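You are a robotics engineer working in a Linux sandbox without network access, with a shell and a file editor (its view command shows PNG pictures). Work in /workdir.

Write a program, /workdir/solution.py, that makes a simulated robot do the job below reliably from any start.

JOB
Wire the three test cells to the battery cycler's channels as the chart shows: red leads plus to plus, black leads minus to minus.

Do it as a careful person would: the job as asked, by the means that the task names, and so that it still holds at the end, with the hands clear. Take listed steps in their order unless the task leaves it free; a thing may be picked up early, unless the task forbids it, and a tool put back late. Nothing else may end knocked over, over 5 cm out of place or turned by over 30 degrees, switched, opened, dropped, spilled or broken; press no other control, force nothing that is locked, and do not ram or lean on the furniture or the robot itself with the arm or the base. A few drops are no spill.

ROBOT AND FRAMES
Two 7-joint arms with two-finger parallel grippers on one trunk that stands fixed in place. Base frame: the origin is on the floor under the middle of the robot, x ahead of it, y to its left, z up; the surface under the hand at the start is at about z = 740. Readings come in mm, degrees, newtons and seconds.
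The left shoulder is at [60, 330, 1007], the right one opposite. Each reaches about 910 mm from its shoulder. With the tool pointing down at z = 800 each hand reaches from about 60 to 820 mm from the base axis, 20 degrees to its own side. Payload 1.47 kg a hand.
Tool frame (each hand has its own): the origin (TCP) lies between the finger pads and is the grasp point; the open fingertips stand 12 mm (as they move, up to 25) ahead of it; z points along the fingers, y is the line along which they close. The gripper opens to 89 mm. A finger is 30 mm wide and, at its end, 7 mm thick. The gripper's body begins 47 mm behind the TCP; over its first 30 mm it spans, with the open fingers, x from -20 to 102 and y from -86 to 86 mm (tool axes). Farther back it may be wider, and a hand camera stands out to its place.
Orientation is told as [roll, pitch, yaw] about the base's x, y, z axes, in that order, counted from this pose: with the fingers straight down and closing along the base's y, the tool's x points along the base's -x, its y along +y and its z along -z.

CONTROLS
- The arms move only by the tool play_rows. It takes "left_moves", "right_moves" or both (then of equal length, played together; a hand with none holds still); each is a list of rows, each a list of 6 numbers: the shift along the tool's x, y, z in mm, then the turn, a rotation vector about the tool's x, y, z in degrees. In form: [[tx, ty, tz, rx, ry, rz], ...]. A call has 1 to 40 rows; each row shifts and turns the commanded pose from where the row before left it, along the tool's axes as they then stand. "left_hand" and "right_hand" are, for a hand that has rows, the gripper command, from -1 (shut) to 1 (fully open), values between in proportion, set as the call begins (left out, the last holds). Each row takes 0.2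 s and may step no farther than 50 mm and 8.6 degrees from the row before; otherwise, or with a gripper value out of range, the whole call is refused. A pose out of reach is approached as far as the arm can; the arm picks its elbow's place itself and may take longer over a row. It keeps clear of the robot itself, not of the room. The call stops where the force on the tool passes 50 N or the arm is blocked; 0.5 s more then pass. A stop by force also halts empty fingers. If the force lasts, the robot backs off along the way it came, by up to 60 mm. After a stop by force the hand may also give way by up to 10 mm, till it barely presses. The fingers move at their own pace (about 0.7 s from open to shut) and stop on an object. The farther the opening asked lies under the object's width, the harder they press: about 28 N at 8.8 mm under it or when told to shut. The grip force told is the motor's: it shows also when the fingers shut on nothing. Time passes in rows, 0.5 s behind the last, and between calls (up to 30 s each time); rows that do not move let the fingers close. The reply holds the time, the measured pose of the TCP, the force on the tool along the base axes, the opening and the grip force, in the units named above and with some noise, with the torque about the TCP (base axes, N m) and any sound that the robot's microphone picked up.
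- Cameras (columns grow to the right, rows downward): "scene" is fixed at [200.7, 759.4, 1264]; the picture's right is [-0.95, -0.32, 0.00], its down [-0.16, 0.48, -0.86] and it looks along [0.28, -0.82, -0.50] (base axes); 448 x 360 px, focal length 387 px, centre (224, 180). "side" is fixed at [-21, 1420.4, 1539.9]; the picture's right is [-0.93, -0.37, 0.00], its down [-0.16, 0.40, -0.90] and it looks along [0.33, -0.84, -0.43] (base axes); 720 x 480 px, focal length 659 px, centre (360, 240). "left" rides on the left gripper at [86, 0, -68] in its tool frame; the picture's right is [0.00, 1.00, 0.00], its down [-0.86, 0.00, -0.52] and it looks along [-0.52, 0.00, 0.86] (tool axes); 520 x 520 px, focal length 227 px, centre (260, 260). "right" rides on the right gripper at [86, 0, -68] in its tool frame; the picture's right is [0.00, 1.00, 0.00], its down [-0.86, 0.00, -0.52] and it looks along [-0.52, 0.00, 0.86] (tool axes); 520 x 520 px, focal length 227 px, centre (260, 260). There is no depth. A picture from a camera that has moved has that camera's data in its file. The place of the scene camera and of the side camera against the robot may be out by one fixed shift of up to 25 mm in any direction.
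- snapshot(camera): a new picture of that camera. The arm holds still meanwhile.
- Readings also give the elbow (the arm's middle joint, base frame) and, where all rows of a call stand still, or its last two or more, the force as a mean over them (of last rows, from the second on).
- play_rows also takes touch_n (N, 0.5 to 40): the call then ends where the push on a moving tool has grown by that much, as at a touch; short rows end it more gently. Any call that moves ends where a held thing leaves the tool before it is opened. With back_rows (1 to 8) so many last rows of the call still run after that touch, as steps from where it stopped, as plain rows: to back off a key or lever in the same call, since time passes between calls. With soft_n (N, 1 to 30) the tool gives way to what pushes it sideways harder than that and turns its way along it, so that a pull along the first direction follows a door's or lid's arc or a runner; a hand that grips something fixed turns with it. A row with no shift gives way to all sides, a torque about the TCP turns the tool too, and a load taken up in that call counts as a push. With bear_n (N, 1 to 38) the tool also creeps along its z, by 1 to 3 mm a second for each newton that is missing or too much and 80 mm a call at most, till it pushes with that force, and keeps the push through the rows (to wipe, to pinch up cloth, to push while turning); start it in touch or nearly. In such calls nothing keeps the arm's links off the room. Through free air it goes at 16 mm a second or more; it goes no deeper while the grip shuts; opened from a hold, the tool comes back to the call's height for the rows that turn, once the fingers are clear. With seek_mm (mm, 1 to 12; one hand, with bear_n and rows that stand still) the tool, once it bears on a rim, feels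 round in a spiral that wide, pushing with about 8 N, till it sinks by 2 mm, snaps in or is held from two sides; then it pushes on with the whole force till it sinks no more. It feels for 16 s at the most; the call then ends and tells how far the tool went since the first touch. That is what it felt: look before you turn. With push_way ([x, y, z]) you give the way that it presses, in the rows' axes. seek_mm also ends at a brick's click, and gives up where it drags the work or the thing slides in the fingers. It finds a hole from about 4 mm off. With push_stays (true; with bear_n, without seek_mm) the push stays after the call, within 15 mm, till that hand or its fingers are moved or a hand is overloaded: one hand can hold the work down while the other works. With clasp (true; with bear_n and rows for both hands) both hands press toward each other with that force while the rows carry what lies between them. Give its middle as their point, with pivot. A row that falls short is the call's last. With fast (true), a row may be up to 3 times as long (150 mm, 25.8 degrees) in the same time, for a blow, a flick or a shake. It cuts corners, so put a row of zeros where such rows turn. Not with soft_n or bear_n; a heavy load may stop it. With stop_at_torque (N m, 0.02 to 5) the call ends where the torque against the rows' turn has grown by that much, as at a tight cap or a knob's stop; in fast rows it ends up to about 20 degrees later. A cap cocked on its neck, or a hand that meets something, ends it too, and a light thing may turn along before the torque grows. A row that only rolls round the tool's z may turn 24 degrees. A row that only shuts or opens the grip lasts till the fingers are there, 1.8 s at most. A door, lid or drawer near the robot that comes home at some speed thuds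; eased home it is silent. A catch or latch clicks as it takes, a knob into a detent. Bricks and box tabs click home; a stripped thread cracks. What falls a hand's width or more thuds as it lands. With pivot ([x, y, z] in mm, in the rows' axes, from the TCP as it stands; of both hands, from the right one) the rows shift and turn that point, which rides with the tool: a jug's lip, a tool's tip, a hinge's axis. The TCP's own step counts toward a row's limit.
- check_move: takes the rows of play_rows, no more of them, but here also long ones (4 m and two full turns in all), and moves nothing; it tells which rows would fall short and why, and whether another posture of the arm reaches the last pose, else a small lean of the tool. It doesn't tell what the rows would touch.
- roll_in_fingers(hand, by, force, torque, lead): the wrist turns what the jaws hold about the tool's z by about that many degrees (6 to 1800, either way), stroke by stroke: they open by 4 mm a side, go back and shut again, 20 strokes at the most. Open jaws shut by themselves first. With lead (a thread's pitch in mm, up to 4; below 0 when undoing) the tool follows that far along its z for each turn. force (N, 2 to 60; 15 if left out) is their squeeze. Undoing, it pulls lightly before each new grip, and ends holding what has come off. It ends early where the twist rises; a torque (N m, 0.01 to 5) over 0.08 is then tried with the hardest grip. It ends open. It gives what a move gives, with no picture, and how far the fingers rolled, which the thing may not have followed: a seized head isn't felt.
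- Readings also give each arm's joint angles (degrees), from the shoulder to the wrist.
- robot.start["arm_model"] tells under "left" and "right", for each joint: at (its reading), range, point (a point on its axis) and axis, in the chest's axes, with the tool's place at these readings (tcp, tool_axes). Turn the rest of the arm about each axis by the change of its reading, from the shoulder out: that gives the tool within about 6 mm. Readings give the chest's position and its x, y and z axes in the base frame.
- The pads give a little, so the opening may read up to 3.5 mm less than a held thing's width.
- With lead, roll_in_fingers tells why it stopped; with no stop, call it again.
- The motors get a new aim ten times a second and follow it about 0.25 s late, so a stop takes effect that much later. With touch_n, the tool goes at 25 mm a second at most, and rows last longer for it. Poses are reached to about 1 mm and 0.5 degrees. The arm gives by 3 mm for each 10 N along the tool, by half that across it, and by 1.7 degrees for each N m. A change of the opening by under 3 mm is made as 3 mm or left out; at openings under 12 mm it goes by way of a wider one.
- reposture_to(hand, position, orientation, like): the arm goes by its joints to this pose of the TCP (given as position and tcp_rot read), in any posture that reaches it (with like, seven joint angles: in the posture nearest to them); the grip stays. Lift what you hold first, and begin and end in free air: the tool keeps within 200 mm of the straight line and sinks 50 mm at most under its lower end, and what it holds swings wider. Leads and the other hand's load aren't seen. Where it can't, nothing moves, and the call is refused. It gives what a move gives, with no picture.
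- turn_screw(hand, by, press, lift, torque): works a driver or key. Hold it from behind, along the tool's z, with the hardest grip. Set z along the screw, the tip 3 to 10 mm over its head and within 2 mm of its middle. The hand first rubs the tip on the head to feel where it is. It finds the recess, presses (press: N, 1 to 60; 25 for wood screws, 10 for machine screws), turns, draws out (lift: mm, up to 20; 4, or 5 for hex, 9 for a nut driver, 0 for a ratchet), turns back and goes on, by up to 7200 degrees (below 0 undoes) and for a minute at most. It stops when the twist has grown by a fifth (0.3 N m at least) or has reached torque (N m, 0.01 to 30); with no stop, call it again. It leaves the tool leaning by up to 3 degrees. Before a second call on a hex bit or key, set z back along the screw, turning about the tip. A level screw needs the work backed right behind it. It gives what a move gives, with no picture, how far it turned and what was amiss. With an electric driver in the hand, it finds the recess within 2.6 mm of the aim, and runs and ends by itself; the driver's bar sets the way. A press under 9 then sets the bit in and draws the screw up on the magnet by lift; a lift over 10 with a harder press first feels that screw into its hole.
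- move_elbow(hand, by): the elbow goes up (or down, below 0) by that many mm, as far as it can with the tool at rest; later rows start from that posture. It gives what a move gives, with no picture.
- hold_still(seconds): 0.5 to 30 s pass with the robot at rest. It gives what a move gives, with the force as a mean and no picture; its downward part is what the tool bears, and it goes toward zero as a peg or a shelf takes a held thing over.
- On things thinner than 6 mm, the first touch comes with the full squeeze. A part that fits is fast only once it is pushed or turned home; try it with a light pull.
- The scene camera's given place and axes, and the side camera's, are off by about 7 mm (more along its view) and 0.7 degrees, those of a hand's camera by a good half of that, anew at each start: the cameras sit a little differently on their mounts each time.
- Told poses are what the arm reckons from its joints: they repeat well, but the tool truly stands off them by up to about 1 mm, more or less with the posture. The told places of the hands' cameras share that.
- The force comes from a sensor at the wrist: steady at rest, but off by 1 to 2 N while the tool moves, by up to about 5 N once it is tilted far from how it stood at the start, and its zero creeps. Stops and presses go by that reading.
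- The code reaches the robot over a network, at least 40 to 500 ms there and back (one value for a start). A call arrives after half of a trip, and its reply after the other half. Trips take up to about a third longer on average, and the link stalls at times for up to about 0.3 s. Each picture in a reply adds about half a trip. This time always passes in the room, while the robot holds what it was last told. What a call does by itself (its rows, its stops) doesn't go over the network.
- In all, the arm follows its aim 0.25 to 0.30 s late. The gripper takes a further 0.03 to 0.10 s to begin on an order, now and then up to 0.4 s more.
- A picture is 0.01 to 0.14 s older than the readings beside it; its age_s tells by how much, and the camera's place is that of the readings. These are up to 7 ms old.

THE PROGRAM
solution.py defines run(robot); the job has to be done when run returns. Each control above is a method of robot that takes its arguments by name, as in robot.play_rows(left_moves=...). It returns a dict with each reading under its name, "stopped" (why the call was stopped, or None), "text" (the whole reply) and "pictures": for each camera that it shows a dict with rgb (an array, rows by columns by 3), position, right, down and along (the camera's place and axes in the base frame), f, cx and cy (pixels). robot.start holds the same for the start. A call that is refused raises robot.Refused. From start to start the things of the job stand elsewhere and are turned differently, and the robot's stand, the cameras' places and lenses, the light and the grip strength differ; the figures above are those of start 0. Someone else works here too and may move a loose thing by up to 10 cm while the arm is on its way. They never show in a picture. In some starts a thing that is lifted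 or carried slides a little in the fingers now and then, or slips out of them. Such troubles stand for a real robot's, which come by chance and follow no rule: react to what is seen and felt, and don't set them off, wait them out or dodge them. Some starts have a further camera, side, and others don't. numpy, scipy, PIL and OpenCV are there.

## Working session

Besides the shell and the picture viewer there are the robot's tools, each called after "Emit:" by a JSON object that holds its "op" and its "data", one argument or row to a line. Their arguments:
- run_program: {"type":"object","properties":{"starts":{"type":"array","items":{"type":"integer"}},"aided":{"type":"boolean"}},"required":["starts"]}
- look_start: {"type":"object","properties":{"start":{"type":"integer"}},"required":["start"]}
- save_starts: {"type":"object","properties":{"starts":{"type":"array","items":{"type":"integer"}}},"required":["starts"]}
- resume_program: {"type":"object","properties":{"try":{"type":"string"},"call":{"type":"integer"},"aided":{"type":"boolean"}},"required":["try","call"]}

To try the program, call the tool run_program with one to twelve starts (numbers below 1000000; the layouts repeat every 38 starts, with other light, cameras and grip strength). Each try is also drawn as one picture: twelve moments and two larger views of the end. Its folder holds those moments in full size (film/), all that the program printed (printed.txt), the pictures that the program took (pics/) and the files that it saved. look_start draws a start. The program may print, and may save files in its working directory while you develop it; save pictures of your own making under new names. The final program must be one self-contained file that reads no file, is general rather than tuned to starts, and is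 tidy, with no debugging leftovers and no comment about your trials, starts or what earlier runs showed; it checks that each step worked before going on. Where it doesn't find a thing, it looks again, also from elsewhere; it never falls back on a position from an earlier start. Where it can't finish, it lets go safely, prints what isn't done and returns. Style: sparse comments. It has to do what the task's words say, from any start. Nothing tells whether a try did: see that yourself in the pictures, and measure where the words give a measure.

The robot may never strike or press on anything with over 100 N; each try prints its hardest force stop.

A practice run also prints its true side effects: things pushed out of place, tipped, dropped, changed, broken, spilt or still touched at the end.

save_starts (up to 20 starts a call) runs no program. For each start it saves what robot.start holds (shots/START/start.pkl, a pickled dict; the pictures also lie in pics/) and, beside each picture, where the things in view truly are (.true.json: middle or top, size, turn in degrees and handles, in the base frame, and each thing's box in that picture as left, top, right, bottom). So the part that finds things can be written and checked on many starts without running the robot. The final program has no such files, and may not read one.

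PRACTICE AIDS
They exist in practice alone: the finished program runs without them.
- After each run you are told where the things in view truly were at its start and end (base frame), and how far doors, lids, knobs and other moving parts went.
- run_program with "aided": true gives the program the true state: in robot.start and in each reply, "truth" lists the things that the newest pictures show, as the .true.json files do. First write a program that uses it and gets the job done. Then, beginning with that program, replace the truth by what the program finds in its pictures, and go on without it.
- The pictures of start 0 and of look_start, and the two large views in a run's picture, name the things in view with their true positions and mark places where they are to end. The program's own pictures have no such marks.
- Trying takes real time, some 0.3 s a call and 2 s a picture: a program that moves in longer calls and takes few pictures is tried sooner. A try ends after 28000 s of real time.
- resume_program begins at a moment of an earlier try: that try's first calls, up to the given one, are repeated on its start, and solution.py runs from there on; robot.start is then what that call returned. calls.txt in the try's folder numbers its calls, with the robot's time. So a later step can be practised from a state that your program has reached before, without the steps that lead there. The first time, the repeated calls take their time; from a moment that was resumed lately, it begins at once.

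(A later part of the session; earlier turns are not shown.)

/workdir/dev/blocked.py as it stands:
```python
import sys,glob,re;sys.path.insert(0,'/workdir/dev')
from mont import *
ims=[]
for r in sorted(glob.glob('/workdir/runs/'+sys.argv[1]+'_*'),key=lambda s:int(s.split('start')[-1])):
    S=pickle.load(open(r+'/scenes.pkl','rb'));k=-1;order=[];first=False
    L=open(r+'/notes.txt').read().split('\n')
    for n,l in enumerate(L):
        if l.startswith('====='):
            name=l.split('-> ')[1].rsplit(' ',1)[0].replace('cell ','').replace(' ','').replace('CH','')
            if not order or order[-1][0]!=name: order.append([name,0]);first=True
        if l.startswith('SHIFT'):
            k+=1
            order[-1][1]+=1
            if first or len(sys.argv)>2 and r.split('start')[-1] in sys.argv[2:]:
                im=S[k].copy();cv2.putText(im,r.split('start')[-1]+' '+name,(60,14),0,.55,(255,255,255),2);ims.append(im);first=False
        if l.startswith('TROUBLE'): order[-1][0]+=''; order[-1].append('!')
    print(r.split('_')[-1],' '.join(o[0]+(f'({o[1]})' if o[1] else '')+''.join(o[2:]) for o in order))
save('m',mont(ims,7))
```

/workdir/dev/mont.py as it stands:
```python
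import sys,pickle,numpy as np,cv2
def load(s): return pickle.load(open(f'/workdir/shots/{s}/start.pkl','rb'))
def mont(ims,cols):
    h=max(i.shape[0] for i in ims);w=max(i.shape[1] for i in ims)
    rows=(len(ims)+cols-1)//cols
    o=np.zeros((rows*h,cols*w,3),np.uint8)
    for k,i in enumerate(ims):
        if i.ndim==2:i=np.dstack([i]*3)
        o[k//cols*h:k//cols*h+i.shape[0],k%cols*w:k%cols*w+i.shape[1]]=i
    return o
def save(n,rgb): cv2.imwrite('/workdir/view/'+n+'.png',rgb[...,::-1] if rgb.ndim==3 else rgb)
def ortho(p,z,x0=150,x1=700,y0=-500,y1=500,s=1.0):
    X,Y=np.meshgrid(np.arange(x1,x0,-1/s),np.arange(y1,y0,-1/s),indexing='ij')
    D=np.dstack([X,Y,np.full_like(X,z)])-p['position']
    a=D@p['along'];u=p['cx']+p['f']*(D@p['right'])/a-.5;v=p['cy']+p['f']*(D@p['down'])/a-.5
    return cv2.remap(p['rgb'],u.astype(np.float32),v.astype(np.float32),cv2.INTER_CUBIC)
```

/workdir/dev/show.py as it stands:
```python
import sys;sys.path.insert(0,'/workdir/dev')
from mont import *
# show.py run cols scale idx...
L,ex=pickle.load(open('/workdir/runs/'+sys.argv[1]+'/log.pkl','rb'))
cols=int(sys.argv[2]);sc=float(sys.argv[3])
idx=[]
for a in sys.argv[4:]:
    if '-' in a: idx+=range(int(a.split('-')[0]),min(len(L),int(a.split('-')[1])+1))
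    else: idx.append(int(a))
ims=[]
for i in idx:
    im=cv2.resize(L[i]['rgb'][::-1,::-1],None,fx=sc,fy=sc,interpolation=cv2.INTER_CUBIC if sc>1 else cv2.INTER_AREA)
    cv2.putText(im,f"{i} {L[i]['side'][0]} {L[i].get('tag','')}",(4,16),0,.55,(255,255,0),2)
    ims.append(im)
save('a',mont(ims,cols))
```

Emit:
{"op": "run_program", "data": {
  "starts": [0,1,3,5,7,11,12,13,14,15,16,19],
  "aided": true
}}

```text
start 0: the program ran to its end; ended at 596 s after 359 calls; force stops 0; side effects: none; picture: runs/018_start0/film.png
truly, at the start (base frame, mm): red test lead middle [278.0, 346.0, 743.0]; red banana plug middle [424.0, 319.0, 746.0], turned -111.0 degrees; red banana plug middle [405.0, 270.0, 746.0], turned -111.0 degrees; black test lead middle [343.0, 180.0, 743.0]; black banana plug middle [483.0, 229.0, 746.0], turned -81.0 degrees; black banana plug middle [492.0, 177.0, 746.0], turned -81.0 degrees; red test lead middle [338.0, 53.0, 743.0]; red banana plug middle [476.0, 109.0, 746.0], turned -78.0 degrees; red banana plug middle [487.0, 58.0, 746.0], turned -78.0 degrees; black test lead middle [365.0, -38.0, 743.0]; black banana plug middle [513.0, -20.0, 746.0], turned -93.0 degrees; black banana plug middle [510.0, -72.0, 746.0], turned -93.0 degrees; red test lead middle [341.0, -258.0, 743.0]; red banana plug middle [455.0, -164.0, 746.0], turned -61.0 degrees; red banana plug middle [481.0, -209.0, 746.0], turned -61.0 degrees; black test lead middle [375.0, -362.0, 743.0]
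truly, at the end (base frame, mm): red test lead middle [413.0, 201.0, 761.0]; red banana plug middle [555.0, 283.0, 790.0], turned -86.0 degrees; red banana plug middle [551.0, 141.0, 790.0], turned -89.0 degrees; black test lead middle [415.0, 186.0, 763.0]; black banana plug middle [557.0, 245.0, 790.0], turned -86.0 degrees; black banana plug middle [552.0, 103.0, 790.0], turned -89.0 degrees; red test lead middle [475.0, 171.0, 780.0]; red banana plug middle [555.0, -11.0, 790.0], turned -89.0 degrees; red banana plug middle [550.0, 359.0, 790.0], turned -86.0 degrees; black test lead middle [461.0, 134.0, 774.0]; black banana plug middle [556.0, -49.0, 790.0], turned -89.0 degrees; black banana plug middle [552.0, 321.0, 790.0], turned -86.0 degrees; red test lead middle [430.0, -192.0, 764.0]; red banana plug middle [557.0, -87.0, 790.0], turned -89.0 degrees; red banana plug middle [570.0, -300.0, 790.0], turned -90.0 degrees; black test lead middle [445.0, -241.0, 766.0]
All three cells are wired.
shifts 3 alarms 0 bad 0 pics 62 margin 133

start 1: the program ran to its end; ended at 584 s after 385 calls; force stops 0; side effects: none; picture: runs/018_start1/film.png
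truly, at the start (base frame, mm): red test lead middle [295.0, 219.0, 743.0]; red banana plug middle [430.0, 281.0, 746.0], turned -76.0 degrees; red banana plug middle [443.0, 230.0, 746.0], turned -76.0 degrees; black test lead middle [279.0, 105.0, 743.0]; black banana plug middle [421.0, 150.0, 746.0], turned -82.0 degrees; black banana plug middle [428.0, 98.0, 746.0], turned -82.0 degrees; red test lead middle [304.0, -31.0, 743.0]; red banana plug middle [440.0, 18.0, 746.0], turned -82.0 degrees; red banana plug middle [455.0, -24.0, 747.0], turned -81.0 degrees; black test lead middle [324.0, -61.0, 744.0]; black banana plug middle [476.0, -75.0, 746.0], turned -106.0 degrees; black banana plug middle [455.0, -124.0, 746.0], turned -101.0 degrees; red test lead middle [356.0, -271.0, 743.0]; red banana plug middle [492.0, -211.0, 746.0], turned -76.0 degrees; red banana plug middle [504.0, -262.0, 746.0], turned -76.0 degrees; black test lead middle [351.0, -370.0, 743.0]
truly, at the end (base frame, mm): red test lead middle [437.0, 170.0, 763.0]; red banana plug middle [563.0, 93.0, 790.0], turned -93.0 degrees; red banana plug middle [570.0, 228.0, 790.0], turned -90.0 degrees; black test lead middle [426.0, 131.0, 761.0]; black banana plug middle [570.0, 190.0, 790.0], turned -90.0 degrees; black banana plug middle [561.0, 55.0, 790.0], turned -93.0 degrees; red test lead middle [458.0, 125.0, 772.0]; red banana plug middle [569.0, 304.0, 790.0], turned -90.0 degrees; red banana plug middle [556.0, -58.0, 790.0], turned -93.0 degrees; black test lead middle [474.0, 86.0, 777.0]; black banana plug middle [554.0, -96.0, 790.0], turned -93.0 degrees; black banana plug middle [569.0, 266.0, 790.0], turned -89.0 degrees; red test lead middle [425.0, -236.0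, 764.0]; red banana plug middle [553.0, -134.0, 790.0], turned -93.0 degrees; red banana plug middle [566.0, -344.0, 790.0], turned -94.0 degrees; black test lead middle [422.0, -278.0, 765.0]
All three cells are wired.
shifts 1 alarms 0 bad 0 pics 67 margin 140

start 3: the program ran to its end; ended at 679 s after 430 calls; force stops 0; side effects: none; picture: runs/018_start3/film.png
truly, at the start (base frame, mm): red test lead middle [335.0, 283.0, 743.0]; red banana plug middle [482.0, 265.0, 746.0], turned -107.0 degrees; red banana plug middle [467.0, 216.0, 746.0], turned -107.0 degrees; black test lead middle [347.0, 86.0, 743.0]; black banana plug middle [489.0, 130.0, 746.0], turned -83.0 degrees; black banana plug middle [496.0, 79.0, 746.0], turned -83.0 degrees; red test lead middle [404.0, -5.0, 743.0]; red banana plug middle [549.0, 32.0, 746.0], turned -82.0 degrees; red banana plug middle [551.0, -20.0, 746.0], turned -86.0 degrees; black test lead middle [362.0, -78.0, 743.0]; black banana plug middle [504.0, -95.0, 746.0], turned -104.0 degrees; black banana plug middle [500.0, -144.0, 746.0], turned -107.0 degrees; red test lead middle [410.0, -260.0, 745.0]; red banana plug middle [544.0, -195.0, 746.0], turned -66.0 degrees; red banana plug middle [555.0, -239.0, 747.0], turned -71.0 degrees; black test lead middle [382.0, -255.0, 743.0]
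truly, at the end (base frame, mm): red test lead middle [458.0, 158.0, 763.0]; red banana plug middle [600.0, 231.0, 790.0], turned -90.0 degrees; red banana plug middle [595.0, 82.0, 790.0], turned -84.0 degrees; black test lead middle [461.0, 113.0, 761.0]; black banana plug middle [600.0, 193.0, 790.0], turned -90.0 degrees; black banana plug middle [599.0, 45.0, 790.0], turned -84.0 degrees; red test lead middle [533.0, 115.0, 784.0]; red banana plug middle [611.0, -69.0, 790.0], turned -85.0 degrees; red banana plug middle [600.0, 307.0, 790.0], turned -90.0 degrees; black test lead middle [517.0, 77.0, 780.0]; black banana plug middle [614.0, -107.0, 790.0], turned -85.0 degrees; black banana plug middle [600.0, 269.0, 790.0], turned -90.0 degrees; red test lead middle [485.0, -244.0, 765.0]; red banana plug middle [618.0, -144.0, 790.0], turned -84.0 degrees; red banana plug middle [626.0, -341.0, 790.0], turned -95.0 degrees; black test lead middle [485.0, -281.0, 764.0]
Trouble with cell B -: a plug didn't go home in cell B -.
All three cells are wired.
shifts 2 alarms 1 bad 0 pics 72 margin 136

start 5: the program ran to its end; ended at 563 s after 337 calls; force stops 0; side effects: none; picture: runs/018_start5/film.png
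truly, at the start (base frame, mm): red test lead middle [415.0, 289.0, 743.0]; red banana plug middle [562.0, 269.0, 746.0], turned -108.0 degrees; red banana plug middle [546.0, 220.0, 746.0], turned -108.0 degrees; black test lead middle [440.0, 86.0, 743.0]; black banana plug middle [577.0, 142.0, 746.0], turned -78.0 degrees; black banana plug middle [588.0, 91.0, 746.0], turned -78.0 degrees; red test lead middle [418.0, 7.0, 743.0]; red banana plug middle [563.0, 42.0, 746.0], turned -86.0 degrees; red banana plug middle [566.0, -10.0, 746.0], turned -86.0 degrees; black test lead middle [427.0, -88.0, 743.0]; black banana plug middle [576.0, -87.0, 746.0], turned -100.0 degrees; black banana plug middle [567.0, -138.0, 746.0], turned -100.0 degrees; red test lead middle [365.0, -201.0, 743.0]; red banana plug middle [512.0, -186.0, 746.0], turned -94.0 degrees; red banana plug middle [509.0, -238.0, 746.0], turned -94.0 degrees; black test lead middle [424.0, -433.0, 743.0]
truly, at the end (base frame, mm): red test lead middle [519.0, 155.0, 763.0]; red banana plug middle [636.0, 89.0, 790.0], turned -93.0 degrees; red banana plug middle [661.0, 223.0, 790.0], turned -78.0 degrees; black test lead middle [513.0, 127.0, 763.0]; black banana plug middle [669.0, 186.0, 790.0], turned -78.0 degrees; black banana plug middle [635.0, 51.0, 790.0], turned -92.0 degrees; red test lead middle [556.0, 115.0, 780.0]; red banana plug middle [630.0, -63.0, 790.0], turned -93.0 degrees; red banana plug middle [646.0, 298.0, 790.0], turned -78.0 degrees; black test lead middle [547.0, 78.0, 775.0]; black banana plug middle [629.0, -101.0, 790.0], turned -93.0 degrees; black banana plug middle [654.0, 260.0, 790.0], turned -78.0 degrees; red test lead middle [493.0, -227.0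, 764.0]; red banana plug middle [627.0, -139.0, 790.0], turned -92.0 degrees; red banana plug middle [627.0, -346.0, 790.0], turned -106.0 degrees; black test lead middle [500.0, -274.0, 766.0]
All three cells are wired.
shifts 0 alarms 0 bad 0 pics 57 margin 154

start 7: the program ran to its end; ended at 818 s after 566 calls; force stops 0; side effects: none; picture: runs/018_start7/film.png
truly, at the start (base frame, mm): red test lead middle [335.0, 241.0, 743.0]; red banana plug middle [478.0, 282.0, 746.0], turned -84.0 degrees; red banana plug middle [483.0, 231.0, 746.0], turned -84.0 degrees; black test lead middle [397.0, 98.0, 743.0]; black banana plug middle [533.0, 178.0, 746.0], turned -60.0 degrees; black banana plug middle [533.0, 120.0, 746.0], turned -69.0 degrees; red test lead middle [376.0, 0.0, 743.0]; red banana plug middle [500.0, 75.0, 746.0], turned -64.0 degrees; red banana plug middle [523.0, 36.0, 746.0], turned -68.0 degrees; black test lead middle [392.0, -48.0, 743.0]; black banana plug middle [541.0, -44.0, 746.0], turned -97.0 degrees; black banana plug middle [533.0, -94.0, 746.0], turned -96.0 degrees; red test lead middle [373.0, -126.0, 743.0]; red banana plug middle [519.0, -151.0, 746.0], turned -110.0 degrees; red banana plug middle [502.0, -200.0, 746.0], turned -110.0 degrees; black test lead middle [401.0, -335.0, 743.0]
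truly, at the end (base frame, mm): red test lead middle [485.0, 154.0, 764.0]; red banana plug middle [613.0, 84.0, 790.0], turned -90.0 degrees; red banana plug middle [615.0, 228.0, 790.0], turned -79.0 degrees; black test lead middle [486.0, 139.0, 760.0]; black banana plug middle [622.0, 191.0, 790.0], turned -79.0 degrees; black banana plug middle [614.0, 46.0, 790.0], turned -90.0 degrees; red test lead middle [532.0, 109.0, 777.0]; red banana plug middle [614.0, -68.0, 790.0], turned -90.0 degrees; red banana plug middle [601.0, 303.0, 790.0], turned -79.0 degrees; black test lead middle [513.0, 21.0, 760.0]; black banana plug middle [617.0, -7.0, 746.0], turned -166.0 degrees; black banana plug middle [614.0, -106.0, 790.0], turned -90.0 degrees; red test lead middle [482.0, -235.0, 763.0]; red banana plug middle [614.0, -144.0, 790.0], turned -90.0 degrees; red banana plug middle [622.0, -343.0, 790.0], turned -100.0 degrees; black test lead middle [493.0, -282.0, 766.0]
Trouble with cell A -: a black plug wasn't found.
Trouble with cell A -: a black plug wasn't found.
Not done: no plug in cell A -.
shifts 2 alarms 0 bad 0 pics 119 margin 105

start 11: the program ran to its end; ended at 595 s after 371 calls; force stops 0; side effects: none; picture: runs/018_start11/film.png
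truly, at the start (base frame, mm): red test lead middle [415.0, 203.0, 743.0]; red banana plug middle [554.0, 256.0, 746.0], turned -79.0 degrees; red banana plug middle [564.0, 205.0, 746.0], turned -79.0 degrees; black test lead middle [313.0, -39.0, 743.0]; black banana plug middle [448.0, 23.0, 746.0], turned -75.0 degrees; black banana plug middle [461.0, -27.0, 747.0], turned -77.0 degrees; red test lead middle [399.0, -35.0, 746.0]; red banana plug middle [546.0, -34.0, 746.0], turned -99.0 degrees; red banana plug middle [537.0, -85.0, 746.0], turned -100.0 degrees; black test lead middle [395.0, -95.0, 743.0]; black banana plug middle [539.0, -134.0, 746.0], turned -108.0 degrees; black banana plug middle [516.0, -180.0, 746.0], turned -115.0 degrees; red test lead middle [400.0, -235.0, 743.0]; red banana plug middle [548.0, -250.0, 746.0], turned -106.0 degrees; red banana plug middle [534.0, -300.0, 746.0], turned -106.0 degrees; black test lead middle [419.0, -442.0, 743.0]
truly, at the end (base frame, mm): red test lead middle [495.0, 117.0, 761.0]; red banana plug middle [586.0, 38.0, 790.0], turned -90.0 degrees; red banana plug middle [652.0, 162.0, 790.0], turned -84.0 degrees; black test lead middle [523.0, 110.0, 772.0]; black banana plug middle [655.0, 124.0, 790.0], turned -84.0 degrees; black banana plug middle [586.0, 0.0, 790.0], turned -91.0 degrees; red test lead middle [510.0, 64.0, 772.0]; red banana plug middle [644.0, 237.0, 790.0], turned -84.0 degrees; red banana plug middle [585.0, -114.0, 790.0], turned -90.0 degrees; black test lead middle [517.0, 28.0, 774.0]; black banana plug middle [585.0, -152.0, 790.0], turned -90.0 degrees; black banana plug middle [648.0, 199.0, 790.0], turned -84.0 degrees; red test lead middle [462.0, -292.0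, 764.0]; red banana plug middle [585.0, -190.0, 790.0], turned -90.0 degrees; red banana plug middle [608.0, -394.0, 790.0], turned -93.0 degrees; black test lead middle [476.0, -339.0, 766.0]
All three cells are wired.
shifts 3 alarms 0 bad 0 pics 61 margin 122

start 12: the program ran to its end; ended at 610 s after 380 calls; force stops 0; side effects: none; picture: runs/018_start12/film.png
truly, at the start (base frame, mm): red test lead middle [333.0, 177.0, 744.0]; red banana plug middle [465.0, 252.0, 747.0], turned -69.0 degrees; red banana plug middle [474.0, 210.0, 746.0], turned -72.0 degrees; black test lead middle [432.0, 188.0, 743.0]; black banana plug middle [577.0, 224.0, 746.0], turned -87.0 degrees; black banana plug middle [579.0, 172.0, 746.0], turned -82.0 degrees; red test lead middle [379.0, 33.0, 743.0]; red banana plug middle [527.0, 19.0, 746.0], turned -105.0 degrees; red banana plug middle [513.0, -31.0, 746.0], turned -105.0 degrees; black test lead middle [380.0, -82.0, 743.0]; black banana plug middle [528.0, -93.0, 746.0], turned -104.0 degrees; black banana plug middle [515.0, -144.0, 746.0], turned -104.0 degrees; red test lead middle [354.0, -186.0, 743.0]; red banana plug middle [502.0, -198.0, 746.0], turned -105.0 degrees; red banana plug middle [489.0, -248.0, 746.0], turned -105.0 degrees; black test lead middle [424.0, -388.0, 743.0]
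truly, at the end (base frame, mm): red test lead middle [482.0, 179.0, 762.0]; red banana plug middle [590.0, 99.0, 790.0], turned -89.0 degrees; red banana plug middle [629.0, 235.0, 790.0], turned -89.0 degrees; black test lead middle [484.0, 150.0, 763.0]; black banana plug middle [591.0, 61.0, 790.0], turned -89.0 degrees; black banana plug middle [629.0, 197.0, 790.0], turned -89.0 degrees; red test lead middle [508.0, 135.0, 772.0]; red banana plug middle [628.0, 311.0, 790.0], turned -89.0 degrees; red banana plug middle [593.0, -53.0, 790.0], turned -89.0 degrees; black test lead middle [518.0, 94.0, 774.0]; black banana plug middle [594.0, -91.0, 790.0], turned -89.0 degrees; black banana plug middle [629.0, 273.0, 790.0], turned -89.0 degrees; red test lead middle [489.0, -241.0, 766.0]; red banana plug middle [614.0, -343.0, 790.0], turned -91.0 degrees; red banana plug middle [595.0, -129.0, 790.0], turned -89.0 degrees; black test lead middle [488.0, -280.0, 765.0]
All three cells are wired.
shifts 3 alarms 0 bad 0 pics 65 margin 163

start 13: the program ran to its end; ended at 787 s after 432 calls; force stops 0; side effects: none; picture: runs/018_start13/film.png
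truly, at the start (base frame, mm): red test lead middle [357.0, 194.0, 743.0]; red banana plug middle [496.0, 252.0, 746.0], turned -68.0 degrees; red banana plug middle [501.0, 201.0, 746.0], turned -75.0 degrees; black test lead middle [334.0, 97.0, 743.0]; black banana plug middle [474.0, 130.0, 746.0], turned -90.0 degrees; black banana plug middle [486.0, 81.0, 746.0], turned -89.0 degrees; red test lead middle [360.0, 45.0, 744.0]; red banana plug middle [508.0, 21.0, 747.0], turned -106.0 degrees; red banana plug middle [489.0, -26.0, 747.0], turned -112.0 degrees; black test lead middle [381.0, -196.0, 745.0]; black banana plug middle [493.0, -102.0, 746.0], turned -58.0 degrees; black banana plug middle [522.0, -144.0, 746.0], turned -64.0 degrees; red test lead middle [360.0, -231.0, 744.0]; red banana plug middle [507.0, -205.0, 747.0], turned -87.0 degrees; red banana plug middle [506.0, -256.0, 746.0], turned -89.0 degrees; black test lead middle [374.0, -385.0, 743.0]
truly, at the end (base frame, mm): red test lead middle [484.0, 171.0, 763.0]; red banana plug middle [600.0, 93.0, 790.0], turned -90.0 degrees; red banana plug middle [624.0, 235.0, 790.0], turned -92.0 degrees; black test lead middle [473.0, 140.0, 761.0]; black banana plug middle [623.0, 197.0, 790.0], turned -92.0 degrees; black banana plug middle [600.0, 55.0, 790.0], turned -90.0 degrees; red test lead middle [515.0, 133.0, 774.0]; red banana plug middle [628.0, 311.0, 790.0], turned -92.0 degrees; red banana plug middle [600.0, -59.0, 790.0], turned -90.0 degrees; black test lead middle [534.0, 85.0, 782.0]; black banana plug middle [600.0, -97.0, 790.0], turned -90.0 degrees; black banana plug middle [626.0, 272.0, 790.0], turned -92.0 degrees; red test lead middle [484.0, -222.0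, 770.0]; red banana plug middle [609.0, -351.0, 790.0], turned -104.0 degrees; red banana plug middle [600.0, -135.0, 790.0], turned -90.0 degrees; black test lead middle [482.0, -276.0, 765.0]
Trouble with cell D +: a plug didn't go home in cell D +.
All three cells are wired.
shifts 4 alarms 0 bad 0 pics 74 margin 143

start 14: the program ran to its end; ended at 641 s after 415 calls; force stops 0; side effects: none; picture: runs/018_start14/film.png
truly, at the start (base frame, mm): red test lead middle [327.0, 235.0, 743.0]; red banana plug middle [453.0, 312.0, 746.0], turned -68.0 degrees; red banana plug middle [473.0, 264.0, 746.0], turned -72.0 degrees; black test lead middle [337.0, 183.0, 745.0]; black banana plug middle [495.0, 195.0, 746.0], turned -88.0 degrees; black banana plug middle [469.0, 158.0, 746.0], turned -85.0 degrees; red test lead middle [375.0, 113.0, 743.0]; red banana plug middle [519.0, 102.0, 746.0], turned -101.0 degrees; red banana plug middle [513.0, 50.0, 746.0], turned -107.0 degrees; black test lead middle [304.0, -13.0, 743.0]; black banana plug middle [451.0, 10.0, 746.0], turned -91.0 degrees; black banana plug middle [450.0, -42.0, 746.0], turned -91.0 degrees; red test lead middle [370.0, -181.0, 743.0]; red banana plug middle [517.0, -158.0, 746.0], turned -91.0 degrees; red banana plug middle [516.0, -210.0, 746.0], turned -91.0 degrees; black test lead middle [364.0, -397.0, 743.0]
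truly, at the end (base frame, mm): red test lead middle [427.0, 143.0, 763.0]; red banana plug middle [566.0, 87.0, 790.0], turned -85.0 degrees; red banana plug middle [542.0, 230.0, 790.0], turned -89.0 degrees; black test lead middle [429.0, 110.0, 762.0]; black banana plug middle [569.0, 49.0, 790.0], turned -85.0 degrees; black banana plug middle [543.0, 192.0, 790.0], turned -89.0 degrees; red test lead middle [460.0, 113.0, 774.0]; red banana plug middle [541.0, 306.0, 790.0], turned -89.0 degrees; red banana plug middle [579.0, -64.0, 790.0], turned -85.0 degrees; black test lead middle [485.0, 77.0, 783.0]; black banana plug middle [583.0, -102.0, 790.0], turned -85.0 degrees; black banana plug middle [541.0, 268.0, 790.0], turned -89.0 degrees; red test lead middle [438.0, -233.0, 764.0]; red banana plug middle [586.0, -140.0, 790.0], turned -85.0 degrees; red banana plug middle [561.0, -344.0, 790.0], turned -92.0 degrees; black test lead middle [439.0, -275.0, 765.0]
Trouble with cell B -: a plug didn't go home in cell B -.
All three cells are wired.
shifts 3 alarms 0 bad 0 pics 69 margin 114

start 15: the program ran to its end; ended at 665 s after 383 calls; force stops 0; side effects: none; picture: runs/018_start15/film.png
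truly, at the start (base frame, mm): red test lead middle [292.0, 292.0, 742.0]; red banana plug middle [434.0, 344.0, 746.0], turned -75.0 degrees; red banana plug middle [437.0, 296.0, 746.0], turned -84.0 degrees; black test lead middle [413.0, 199.0, 744.0]; black banana plug middle [546.0, 268.0, 746.0], turned -75.0 degrees; black banana plug middle [561.0, 217.0, 746.0], turned -72.0 degrees; red test lead middle [385.0, 216.0, 743.0]; red banana plug middle [523.0, 167.0, 747.0], turned -122.0 degrees; red banana plug middle [501.0, 119.0, 746.0], turned -115.0 degrees; black test lead middle [387.0, 34.0, 743.0]; black banana plug middle [535.0, 41.0, 746.0], turned -97.0 degrees; black banana plug middle [529.0, -10.0, 746.0], turned -97.0 degrees; red test lead middle [367.0, -154.0, 744.0]; red banana plug middle [501.0, -90.0, 746.0], turned -79.0 degrees; red banana plug middle [514.0, -140.0, 746.0], turned -74.0 degrees; black test lead middle [361.0, -180.0, 744.0]
truly, at the end (base frame, mm): red test lead middle [492.0, 263.0, 762.0]; red banana plug middle [630.0, 198.0, 790.0], turned -96.0 degrees; red banana plug middle [612.0, 335.0, 790.0], turned -87.0 degrees; black test lead middle [495.0, 240.0, 763.0]; black banana plug middle [614.0, 297.0, 790.0], turned -87.0 degrees; black banana plug middle [626.0, 161.0, 790.0], turned -96.0 degrees; red test lead middle [527.0, 232.0, 774.0]; red banana plug middle [614.0, 47.0, 790.0], turned -97.0 degrees; red banana plug middle [609.0, 411.0, 790.0], turned -87.0 degrees; black test lead middle [515.0, 193.0, 774.0]; black banana plug middle [610.0, 9.0, 790.0], turned -96.0 degrees; black banana plug middle [611.0, 373.0, 790.0], turned -88.0 degrees; red test lead middle [477.0, -135.0, 764.0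]; red banana plug middle [606.0, -29.0, 790.0], turned -96.0 degrees; red banana plug middle [613.0, -252.0, 790.0], turned -91.0 degrees; black test lead middle [473.0, -178.0, 765.0]
Trouble with CH 1 +: a plug didn't go home in CH 1 +.
All three cells are wired.
shifts 1 alarms 0 bad 0 pics 66 margin 115

start 16: the program ran to its end; ended at 800 s after 433 calls; force stops 0; side effects: none; picture: runs/018_start16/film.png
truly, at the start (base frame, mm): red test lead middle [383.0, 353.0, 743.0]; red banana plug middle [515.0, 285.0, 746.0], turned -127.0 degrees; red banana plug middle [483.0, 244.0, 746.0], turned -127.0 degrees; black test lead middle [358.0, 43.0, 743.0]; black banana plug middle [453.0, 153.0, 746.0], turned -51.0 degrees; black banana plug middle [501.0, 103.0, 746.0], turned -63.0 degrees; red test lead middle [375.0, 3.0, 745.0]; red banana plug middle [521.0, 7.0, 746.0], turned -100.0 degrees; red banana plug middle [520.0, -31.0, 746.0], turned -98.0 degrees; black test lead middle [372.0, -165.0, 743.0]; black banana plug middle [502.0, -92.0, 746.0], turned -69.0 degrees; black banana plug middle [517.0, -140.0, 746.0], turned -74.0 degrees; red test lead middle [369.0, -218.0, 743.0]; red banana plug middle [514.0, -205.0, 746.0], turned -90.0 degrees; red banana plug middle [514.0, -256.0, 746.0], turned -95.0 degrees; black test lead middle [344.0, -310.0, 743.0]
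truly, at the end (base frame, mm): red test lead middle [485.0, 166.0, 760.0]; red banana plug middle [628.0, 237.0, 790.0], turned -91.0 degrees; red banana plug middle [616.0, 93.0, 790.0], turned -94.0 degrees; black test lead middle [501.0, 122.0, 768.0]; black banana plug middle [628.0, 199.0, 790.0], turned -91.0 degrees; black banana plug middle [614.0, 55.0, 790.0], turned -94.0 degrees; red test lead middle [516.0, 128.0, 773.0]; red banana plug middle [630.0, 313.0, 790.0], turned -91.0 degrees; red banana plug middle [606.0, -58.0, 790.0], turned -94.0 degrees; black test lead middle [525.0, 84.0, 782.0]; black banana plug middle [603.0, -96.0, 790.0], turned -94.0 degrees; black banana plug middle [630.0, 275.0, 790.0], turned -91.0 degrees; red test lead middle [535.0, -171.0, 780.0]; red banana plug middle [623.0, -348.0, 790.0], turned -98.0 degrees; red banana plug middle [600.0, -134.0, 790.0], turned -94.0 degrees; black test lead middle [474.0, -279.0, 764.0]
All three cells are wired.
shifts 6 alarms 0 bad 0 pics 75 margin 127

start 19: the program ran to its end; ended at 632 s after 387 calls; force stops 0; side effects: none; picture: runs/018_start19/film.png
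truly, at the start (base frame, mm): red test lead middle [346.0, 379.0, 743.0]; red banana plug middle [490.0, 341.0, 746.0], turned -115.0 degrees; red banana plug middle [468.0, 294.0, 746.0], turned -115.0 degrees; black test lead middle [271.0, 114.0, 742.0]; black banana plug middle [419.0, 127.0, 746.0], turned -95.0 degrees; black banana plug middle [415.0, 75.0, 746.0], turned -95.0 degrees; red test lead middle [357.0, 33.0, 743.0]; red banana plug middle [499.0, 74.0, 746.0], turned -84.0 degrees; red banana plug middle [505.0, 22.0, 746.0], turned -84.0 degrees; black test lead middle [344.0, -45.0, 743.0]; black banana plug middle [491.0, -22.0, 746.0], turned -91.0 degrees; black banana plug middle [491.0, -74.0, 746.0], turned -91.0 degrees; red test lead middle [310.0, -194.0, 743.0]; red banana plug middle [450.0, -147.0, 746.0], turned -82.0 degrees; red banana plug middle [458.0, -198.0, 746.0], turned -82.0 degrees; black test lead middle [348.0, -330.0, 743.0]
truly, at the end (base frame, mm): red test lead middle [437.0, 213.0, 763.0]; red banana plug middle [569.0, 141.0, 790.0], turned -94.0 degrees; red banana plug middle [567.0, 267.0, 790.0], turned -87.0 degrees; black test lead middle [436.0, 171.0, 762.0]; black banana plug middle [566.0, 103.0, 790.0], turned -94.0 degrees; black banana plug middle [569.0, 229.0, 790.0], turned -87.0 degrees; red test lead middle [452.0, 167.0, 770.0]; red banana plug middle [562.0, 343.0, 790.0], turned -86.0 degrees; red banana plug middle [559.0, -11.0, 790.0], turned -94.0 degrees; black test lead middle [463.0, 129.0, 774.0]; black banana plug middle [557.0, -49.0, 790.0], turned -94.0 degrees; black banana plug middle [564.0, 305.0, 790.0], turned -87.0 degrees; red test lead middle [411.0, -185.0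, 764.0]; red banana plug middle [554.0, -87.0, 790.0], turned -94.0 degrees; red banana plug middle [534.0, -304.0, 790.0], turned -89.0 degrees; black test lead middle [409.0, -228.0, 765.0]
All three cells are wired.
shifts 4 alarms 0 bad 0 pics 65 margin 125
```

```bash
cd /workdir; python3 dev/blocked.py 018 7 13 16 19 0 11 12 14; grep -n "ALARM\|NO WAY\|REFUSED" runs/018_*/notes.txt | cut -c1-330
```

```text
start0 D- 3- 3+ B- B+ 1+ 1-(1) A+ A-(1) 4+ D+ 4-(1)
start1 3- B+ 3+ B-(1) 1- 1+ A+ A- D- 4+ 4- D+
start3 3- 3+ B+ 1- 1+ B-! A+ A-(2) D- 4+ 4- D+
start5 D- 3- 3+ B+ B- 1- 1+ A+ A- 4+ D+ 4-
start7 D- 4+ 3- 3+ B- B+ D+ A+ 1-(1) 1+ A-! 4-(1) A-!
start11 1-(1) D- 3- B+ B- 3+ 1+ A+(1) A- 4+ D+ 4-(1)
start12 D- 3- 3+ 1+ 1- B+(1) A+ B-(1) A- 4+ D+ 4-(1)
start13 B+ 3- D- 1- 3+ B- 1+ A+ A- 4+(1) 4-(1) D+(2)!
start14 D- 4+ 4- D+(1) 3- 3+ 1- B+ B-! 1+ A-(1) A+(1)
start15 B+ 3- 3+ B- 1-(1) 1+! A+ A- D- 4+ 4- D+
start16 3- 3+ B+ 1- 1+ A+ B-(5) A- D- 4+ D+ 4-(1)
start19 B+ B-(1) 3- 1-(1) 3+ 1+ A+(1) A- 4+ D- 4-(1) D+
runs/018_start3/notes.txt:121:ALARM [  38.   70.   40.   22.  -38.   93. -129.] 396.0 l [566.4, -168.0, 903.8] [-0.3, -0.4, 0.1] F [0.0, 0.1, 0.5] M [-0.02, 0.0, -0.01] w 19.6 0.1 left hand out of reach, approached as far as the arm can: row 2 (row 2: the arm is stretched; short by 25.0 mm and 0.0 degrees)
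```

View /workdir/view/m.png

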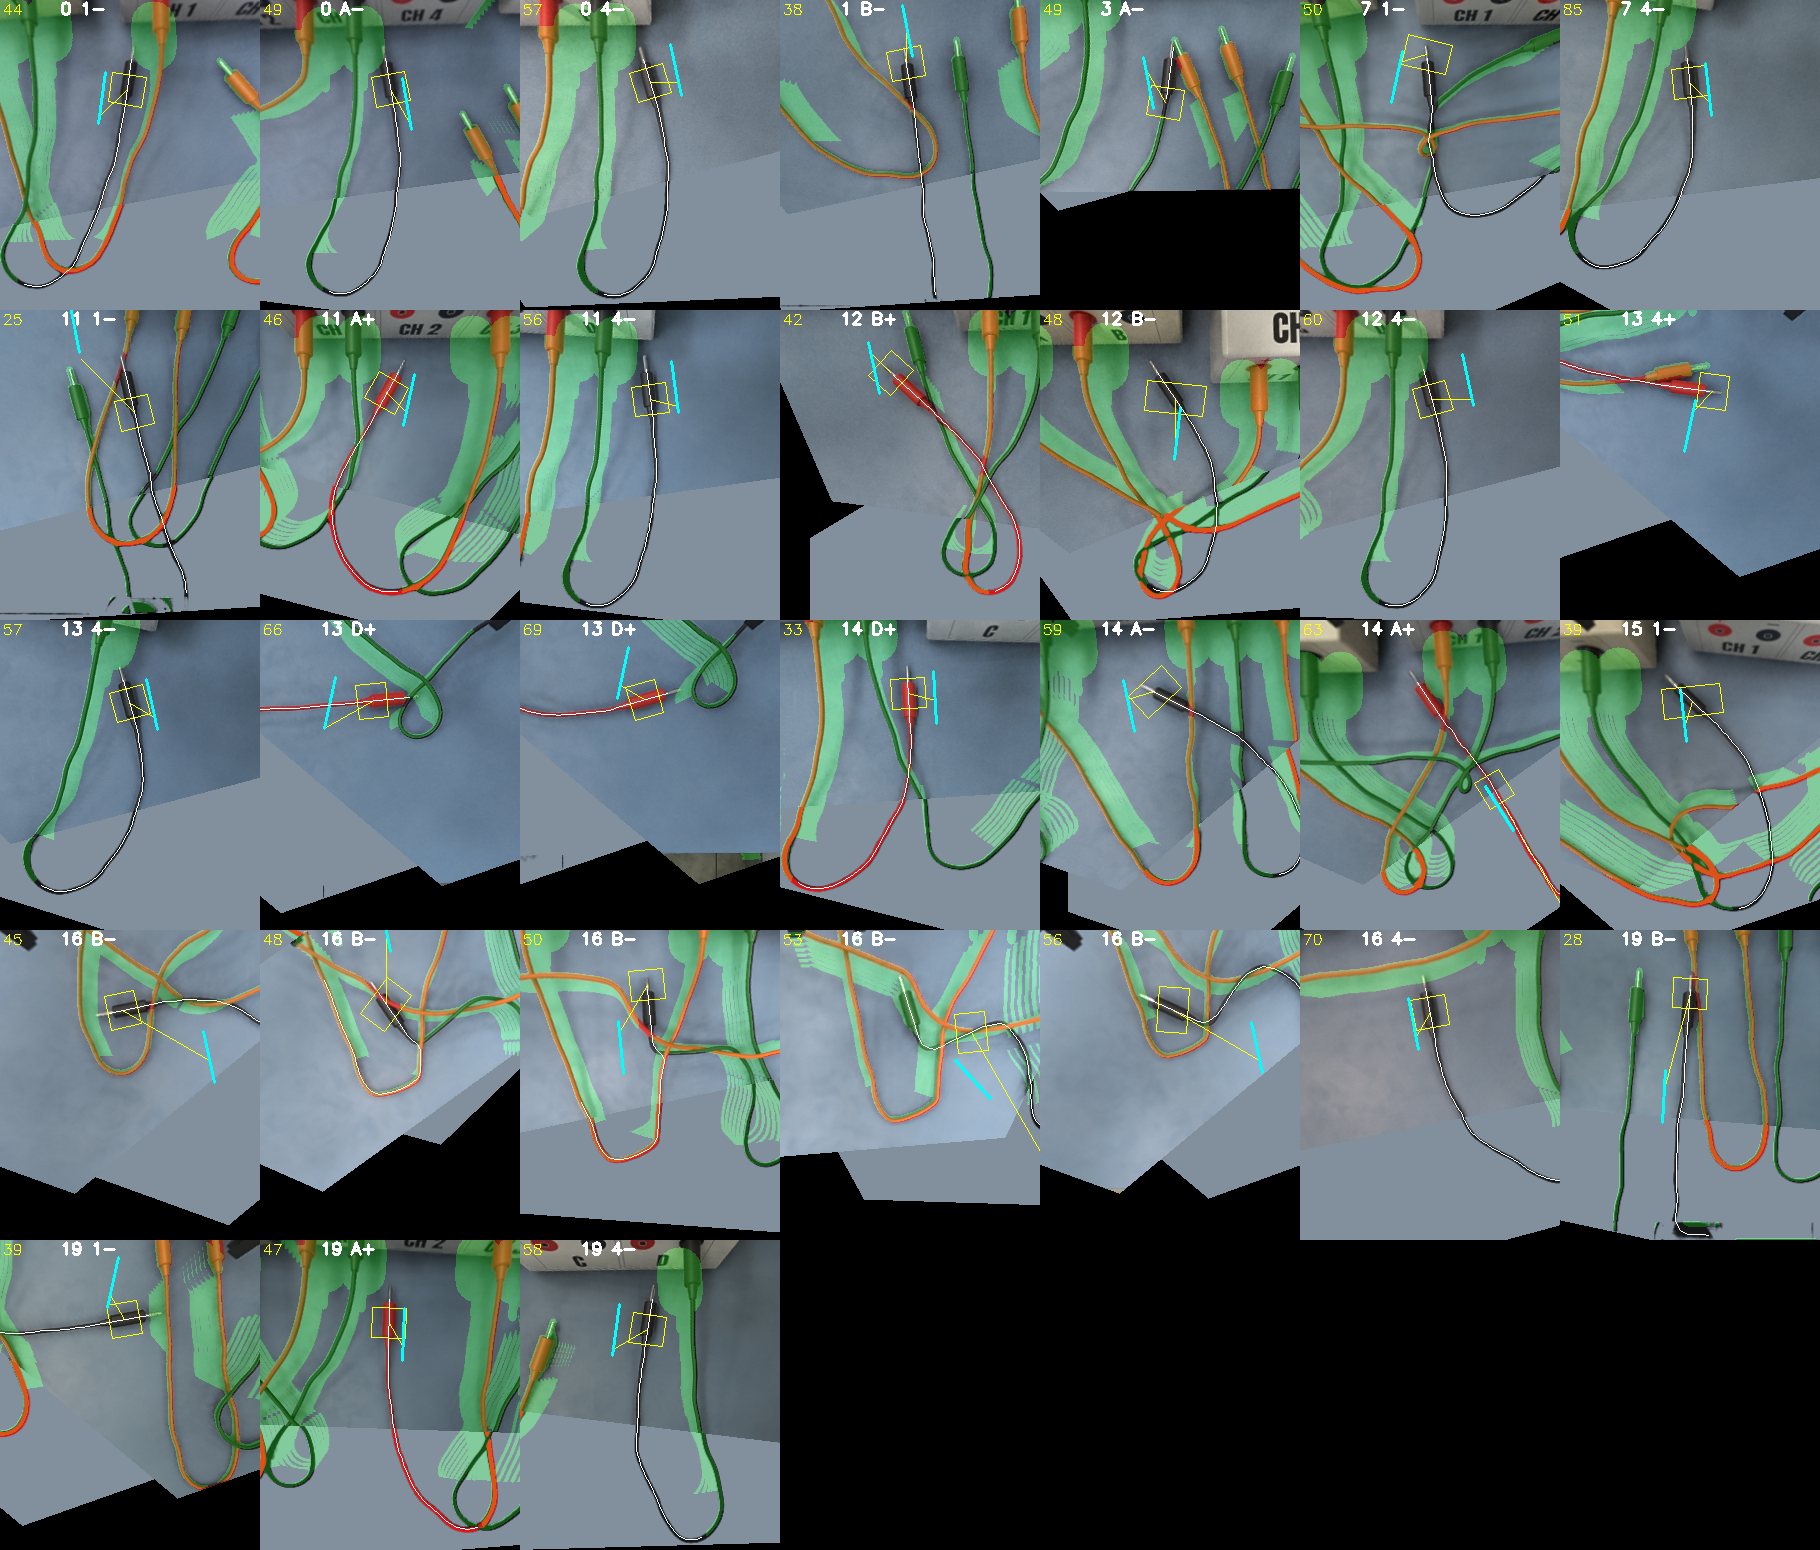

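```bash
cd /workdir && grep -n "SHIFT\|=====\|TROUBLE\|moved\|carry\|BAD" runs/018_start7/notes.txt | sed 's/ 746.5\]/]/g; s/  */ /g' | cut -c1-150 | tail -18; for s in 3 13 14 15; do echo "#### $s"; grep -B9 "TROUBLE\|BAD" runs/018_start$s/notes.txt | grep -v "^\[pic .* hover\|^down\|^home" | sed 's/ 746.5\]/]/g; s/  */ /g; s/stopped in row/STOP/; s/hand): the force on the tool changed by as much as was asked.*//' | cut -c1-170; done; python3 dev/show.py 018_start7 4 0.75 46 52 55 56
```

```text
64:===== red [496.6 73.5] -> CH 3 + 202.2
74:moved black [541.6 -41.8] [580.3 -31. ] -1.1 99.0
75:===== black [530.4 176.2] -> cell B - 237.2
86:moved black [530.4 118. ] [560.6 110.3] 14.3 92.8
89:===== red [480.3 230.2] -> cell B + 277.7
100:moved red [475.4 282.1] [492.7 300.6] 25.0 95.1
101:===== red [ 515.2 -216.1 ] -> cell D + 311.4
104:moved red [ 515.2 -216.1 ] [ 542.3 -242. ] -22.8 97.3
113:===== red [537.8 38.1] -> cell A + 347.1
124:===== black [570.7 106. ] -> CH 1 - 389.1
128:SHIFT black [573.1 105.3] 6.2 hold [596.9 107.9] -13.8 30.9 0.0 0.0 goal [589.7 134.9] 1.8 40.8 after [566.2 139.9]
140:===== red [492.7 300.6] -> CH 1 + 443.0
149:===== black [584.1 -29.6] -> cell A - 478.7
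196:TROUBLE a black plug wasn't found
197:===== black [ 554.4 -396.6 ] -> CH 4 - 618.8
201:SHIFT black [ 554. -396.6 ] 6.6 hold [ 550. -397.1 ] 6.6 20.0 0.0 0.0 goal [ 530.2 -416.9 ] 0.0 10.3 after [ 534.2 -416.4 ]
209:===== black [584.1 -29.6] -> cell A - 661.6
257:TROUBLE a black plug wasn't found
#### 3
at black [493.9 138.6] 21.0 blocked 0.0 0.0
held 287.4 l [491.1, 137.7, 766.7] [-0.2, 0.0, 20.9] F [0.4, 0.2, 0.1] M [-0.02, 0.06, -0.01] w 12.7 28.0
[pic 42 left plug_in t=299]
bore [ 0.2 -0.5 0. ] tip [-37.9 0. 20.2]
in 5.5 301.2 l [580.9, 192.4, 807.5] [0.2, 0.5, 0.4] F [-4.6, 0.4, -3.2] M [-0.02, 0.23, 0.0] w 12.7 27.9
push 24 9.4 303.2 l [585.0, 192.3, 807.7] [0.5, 1.0, 0.5] F [0.6, -0.2, -2.1] M [-0.06, 0.29, 0.08] w 12.7 28.1 STOP 6 (left 
[pic 43 left plug_in t=306]
TROUBLE a plug didn't go home in cell B -
#### 13
===== red [ 501.3 -104.8 ] -> cell D + 622.6
at red [ 501.4 -104.7 ] -116.0 blocked 0.0 0.0
held 635.3 r [503.4, -101.1, 766.5] [0.0, 0.2, -115.9] F [0.1, -0.4, -0.9] M [0.1, 0.05, 0.0] w 12.9 28.0
[pic 60 right plug_in t=654]
bore [-0.4 0.1 -0. ] tip [-39.1 0. 20. ]
in 3.0 657.2 r [586.7, -344.1, 810.1] [-0.1, 0.4, -12.1] F [-1.0, -0.5, -1.3] M [0.11, -0.02, 0.0] w 12.9 27.8 STOP 5 (right 
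[pic 61 right plug_in t=660]
TROUBLE a plug didn't go home in cell D +
#### 14
===== black [493. 144.6] -> cell B - 398.4
at black [503.9 143.7] 55.8 blocked 0.0 0.0
held 408.2 l [502.2, 140.6, 765.9] [-0.2, 0.2, 55.8] F [0.2, 0.3, 0.0] M [-0.04, 0.02, -0.01] w 12.8 27.5
[pic 52 left plug_in t=418]
bore [ 0.4 -0.4 0. ] tip [-38.5 0. 19.4]
in 1.5 421.1 l [518.8, 192.7, 808.0] [0.0, 0.2, 0.8] F [0.1, 0.1, -0.4] M [0.0, 0.0, -0.01] w 12.8 27.9 STOP 5 (left 
[pic 53 left plug_in t=424]
TROUBLE a plug didn't go home in cell B -
#### 15
at red [499.7 424.8] 51.4 blocked 0.0 0.0
held 327.5 l [496.1, 421.9, 766.8] [0.0, 0.0, 51.1] F [0.3, 0.1, 0.4] M [-0.01, 0.04, -0.01] w 12.9 27.9
[pic 43 left plug_in t=345]
bore [ 0.1 -0.2 0. ] tip [-39.5 0. 20.3]
in 7.3 348.2 l [611.9, 199.7, 808.1] [-0.3, 0.4, -6.1] F [-2.4, 0.8, -3.6] M [0.02, 0.2, -0.01] w 12.9 27.4
push 24 13.1 350.1 l [618.0, 199.3, 808.2] [-0.3, 1.0, -6.1] F [3.6, -0.8, -3.2] M [0.0, 0.29, -0.04] w 12.9 27.7 STOP 5 (left 
[pic 44 left plug_in t=353]
TROUBLE a plug didn't go home in CH 1 +
```

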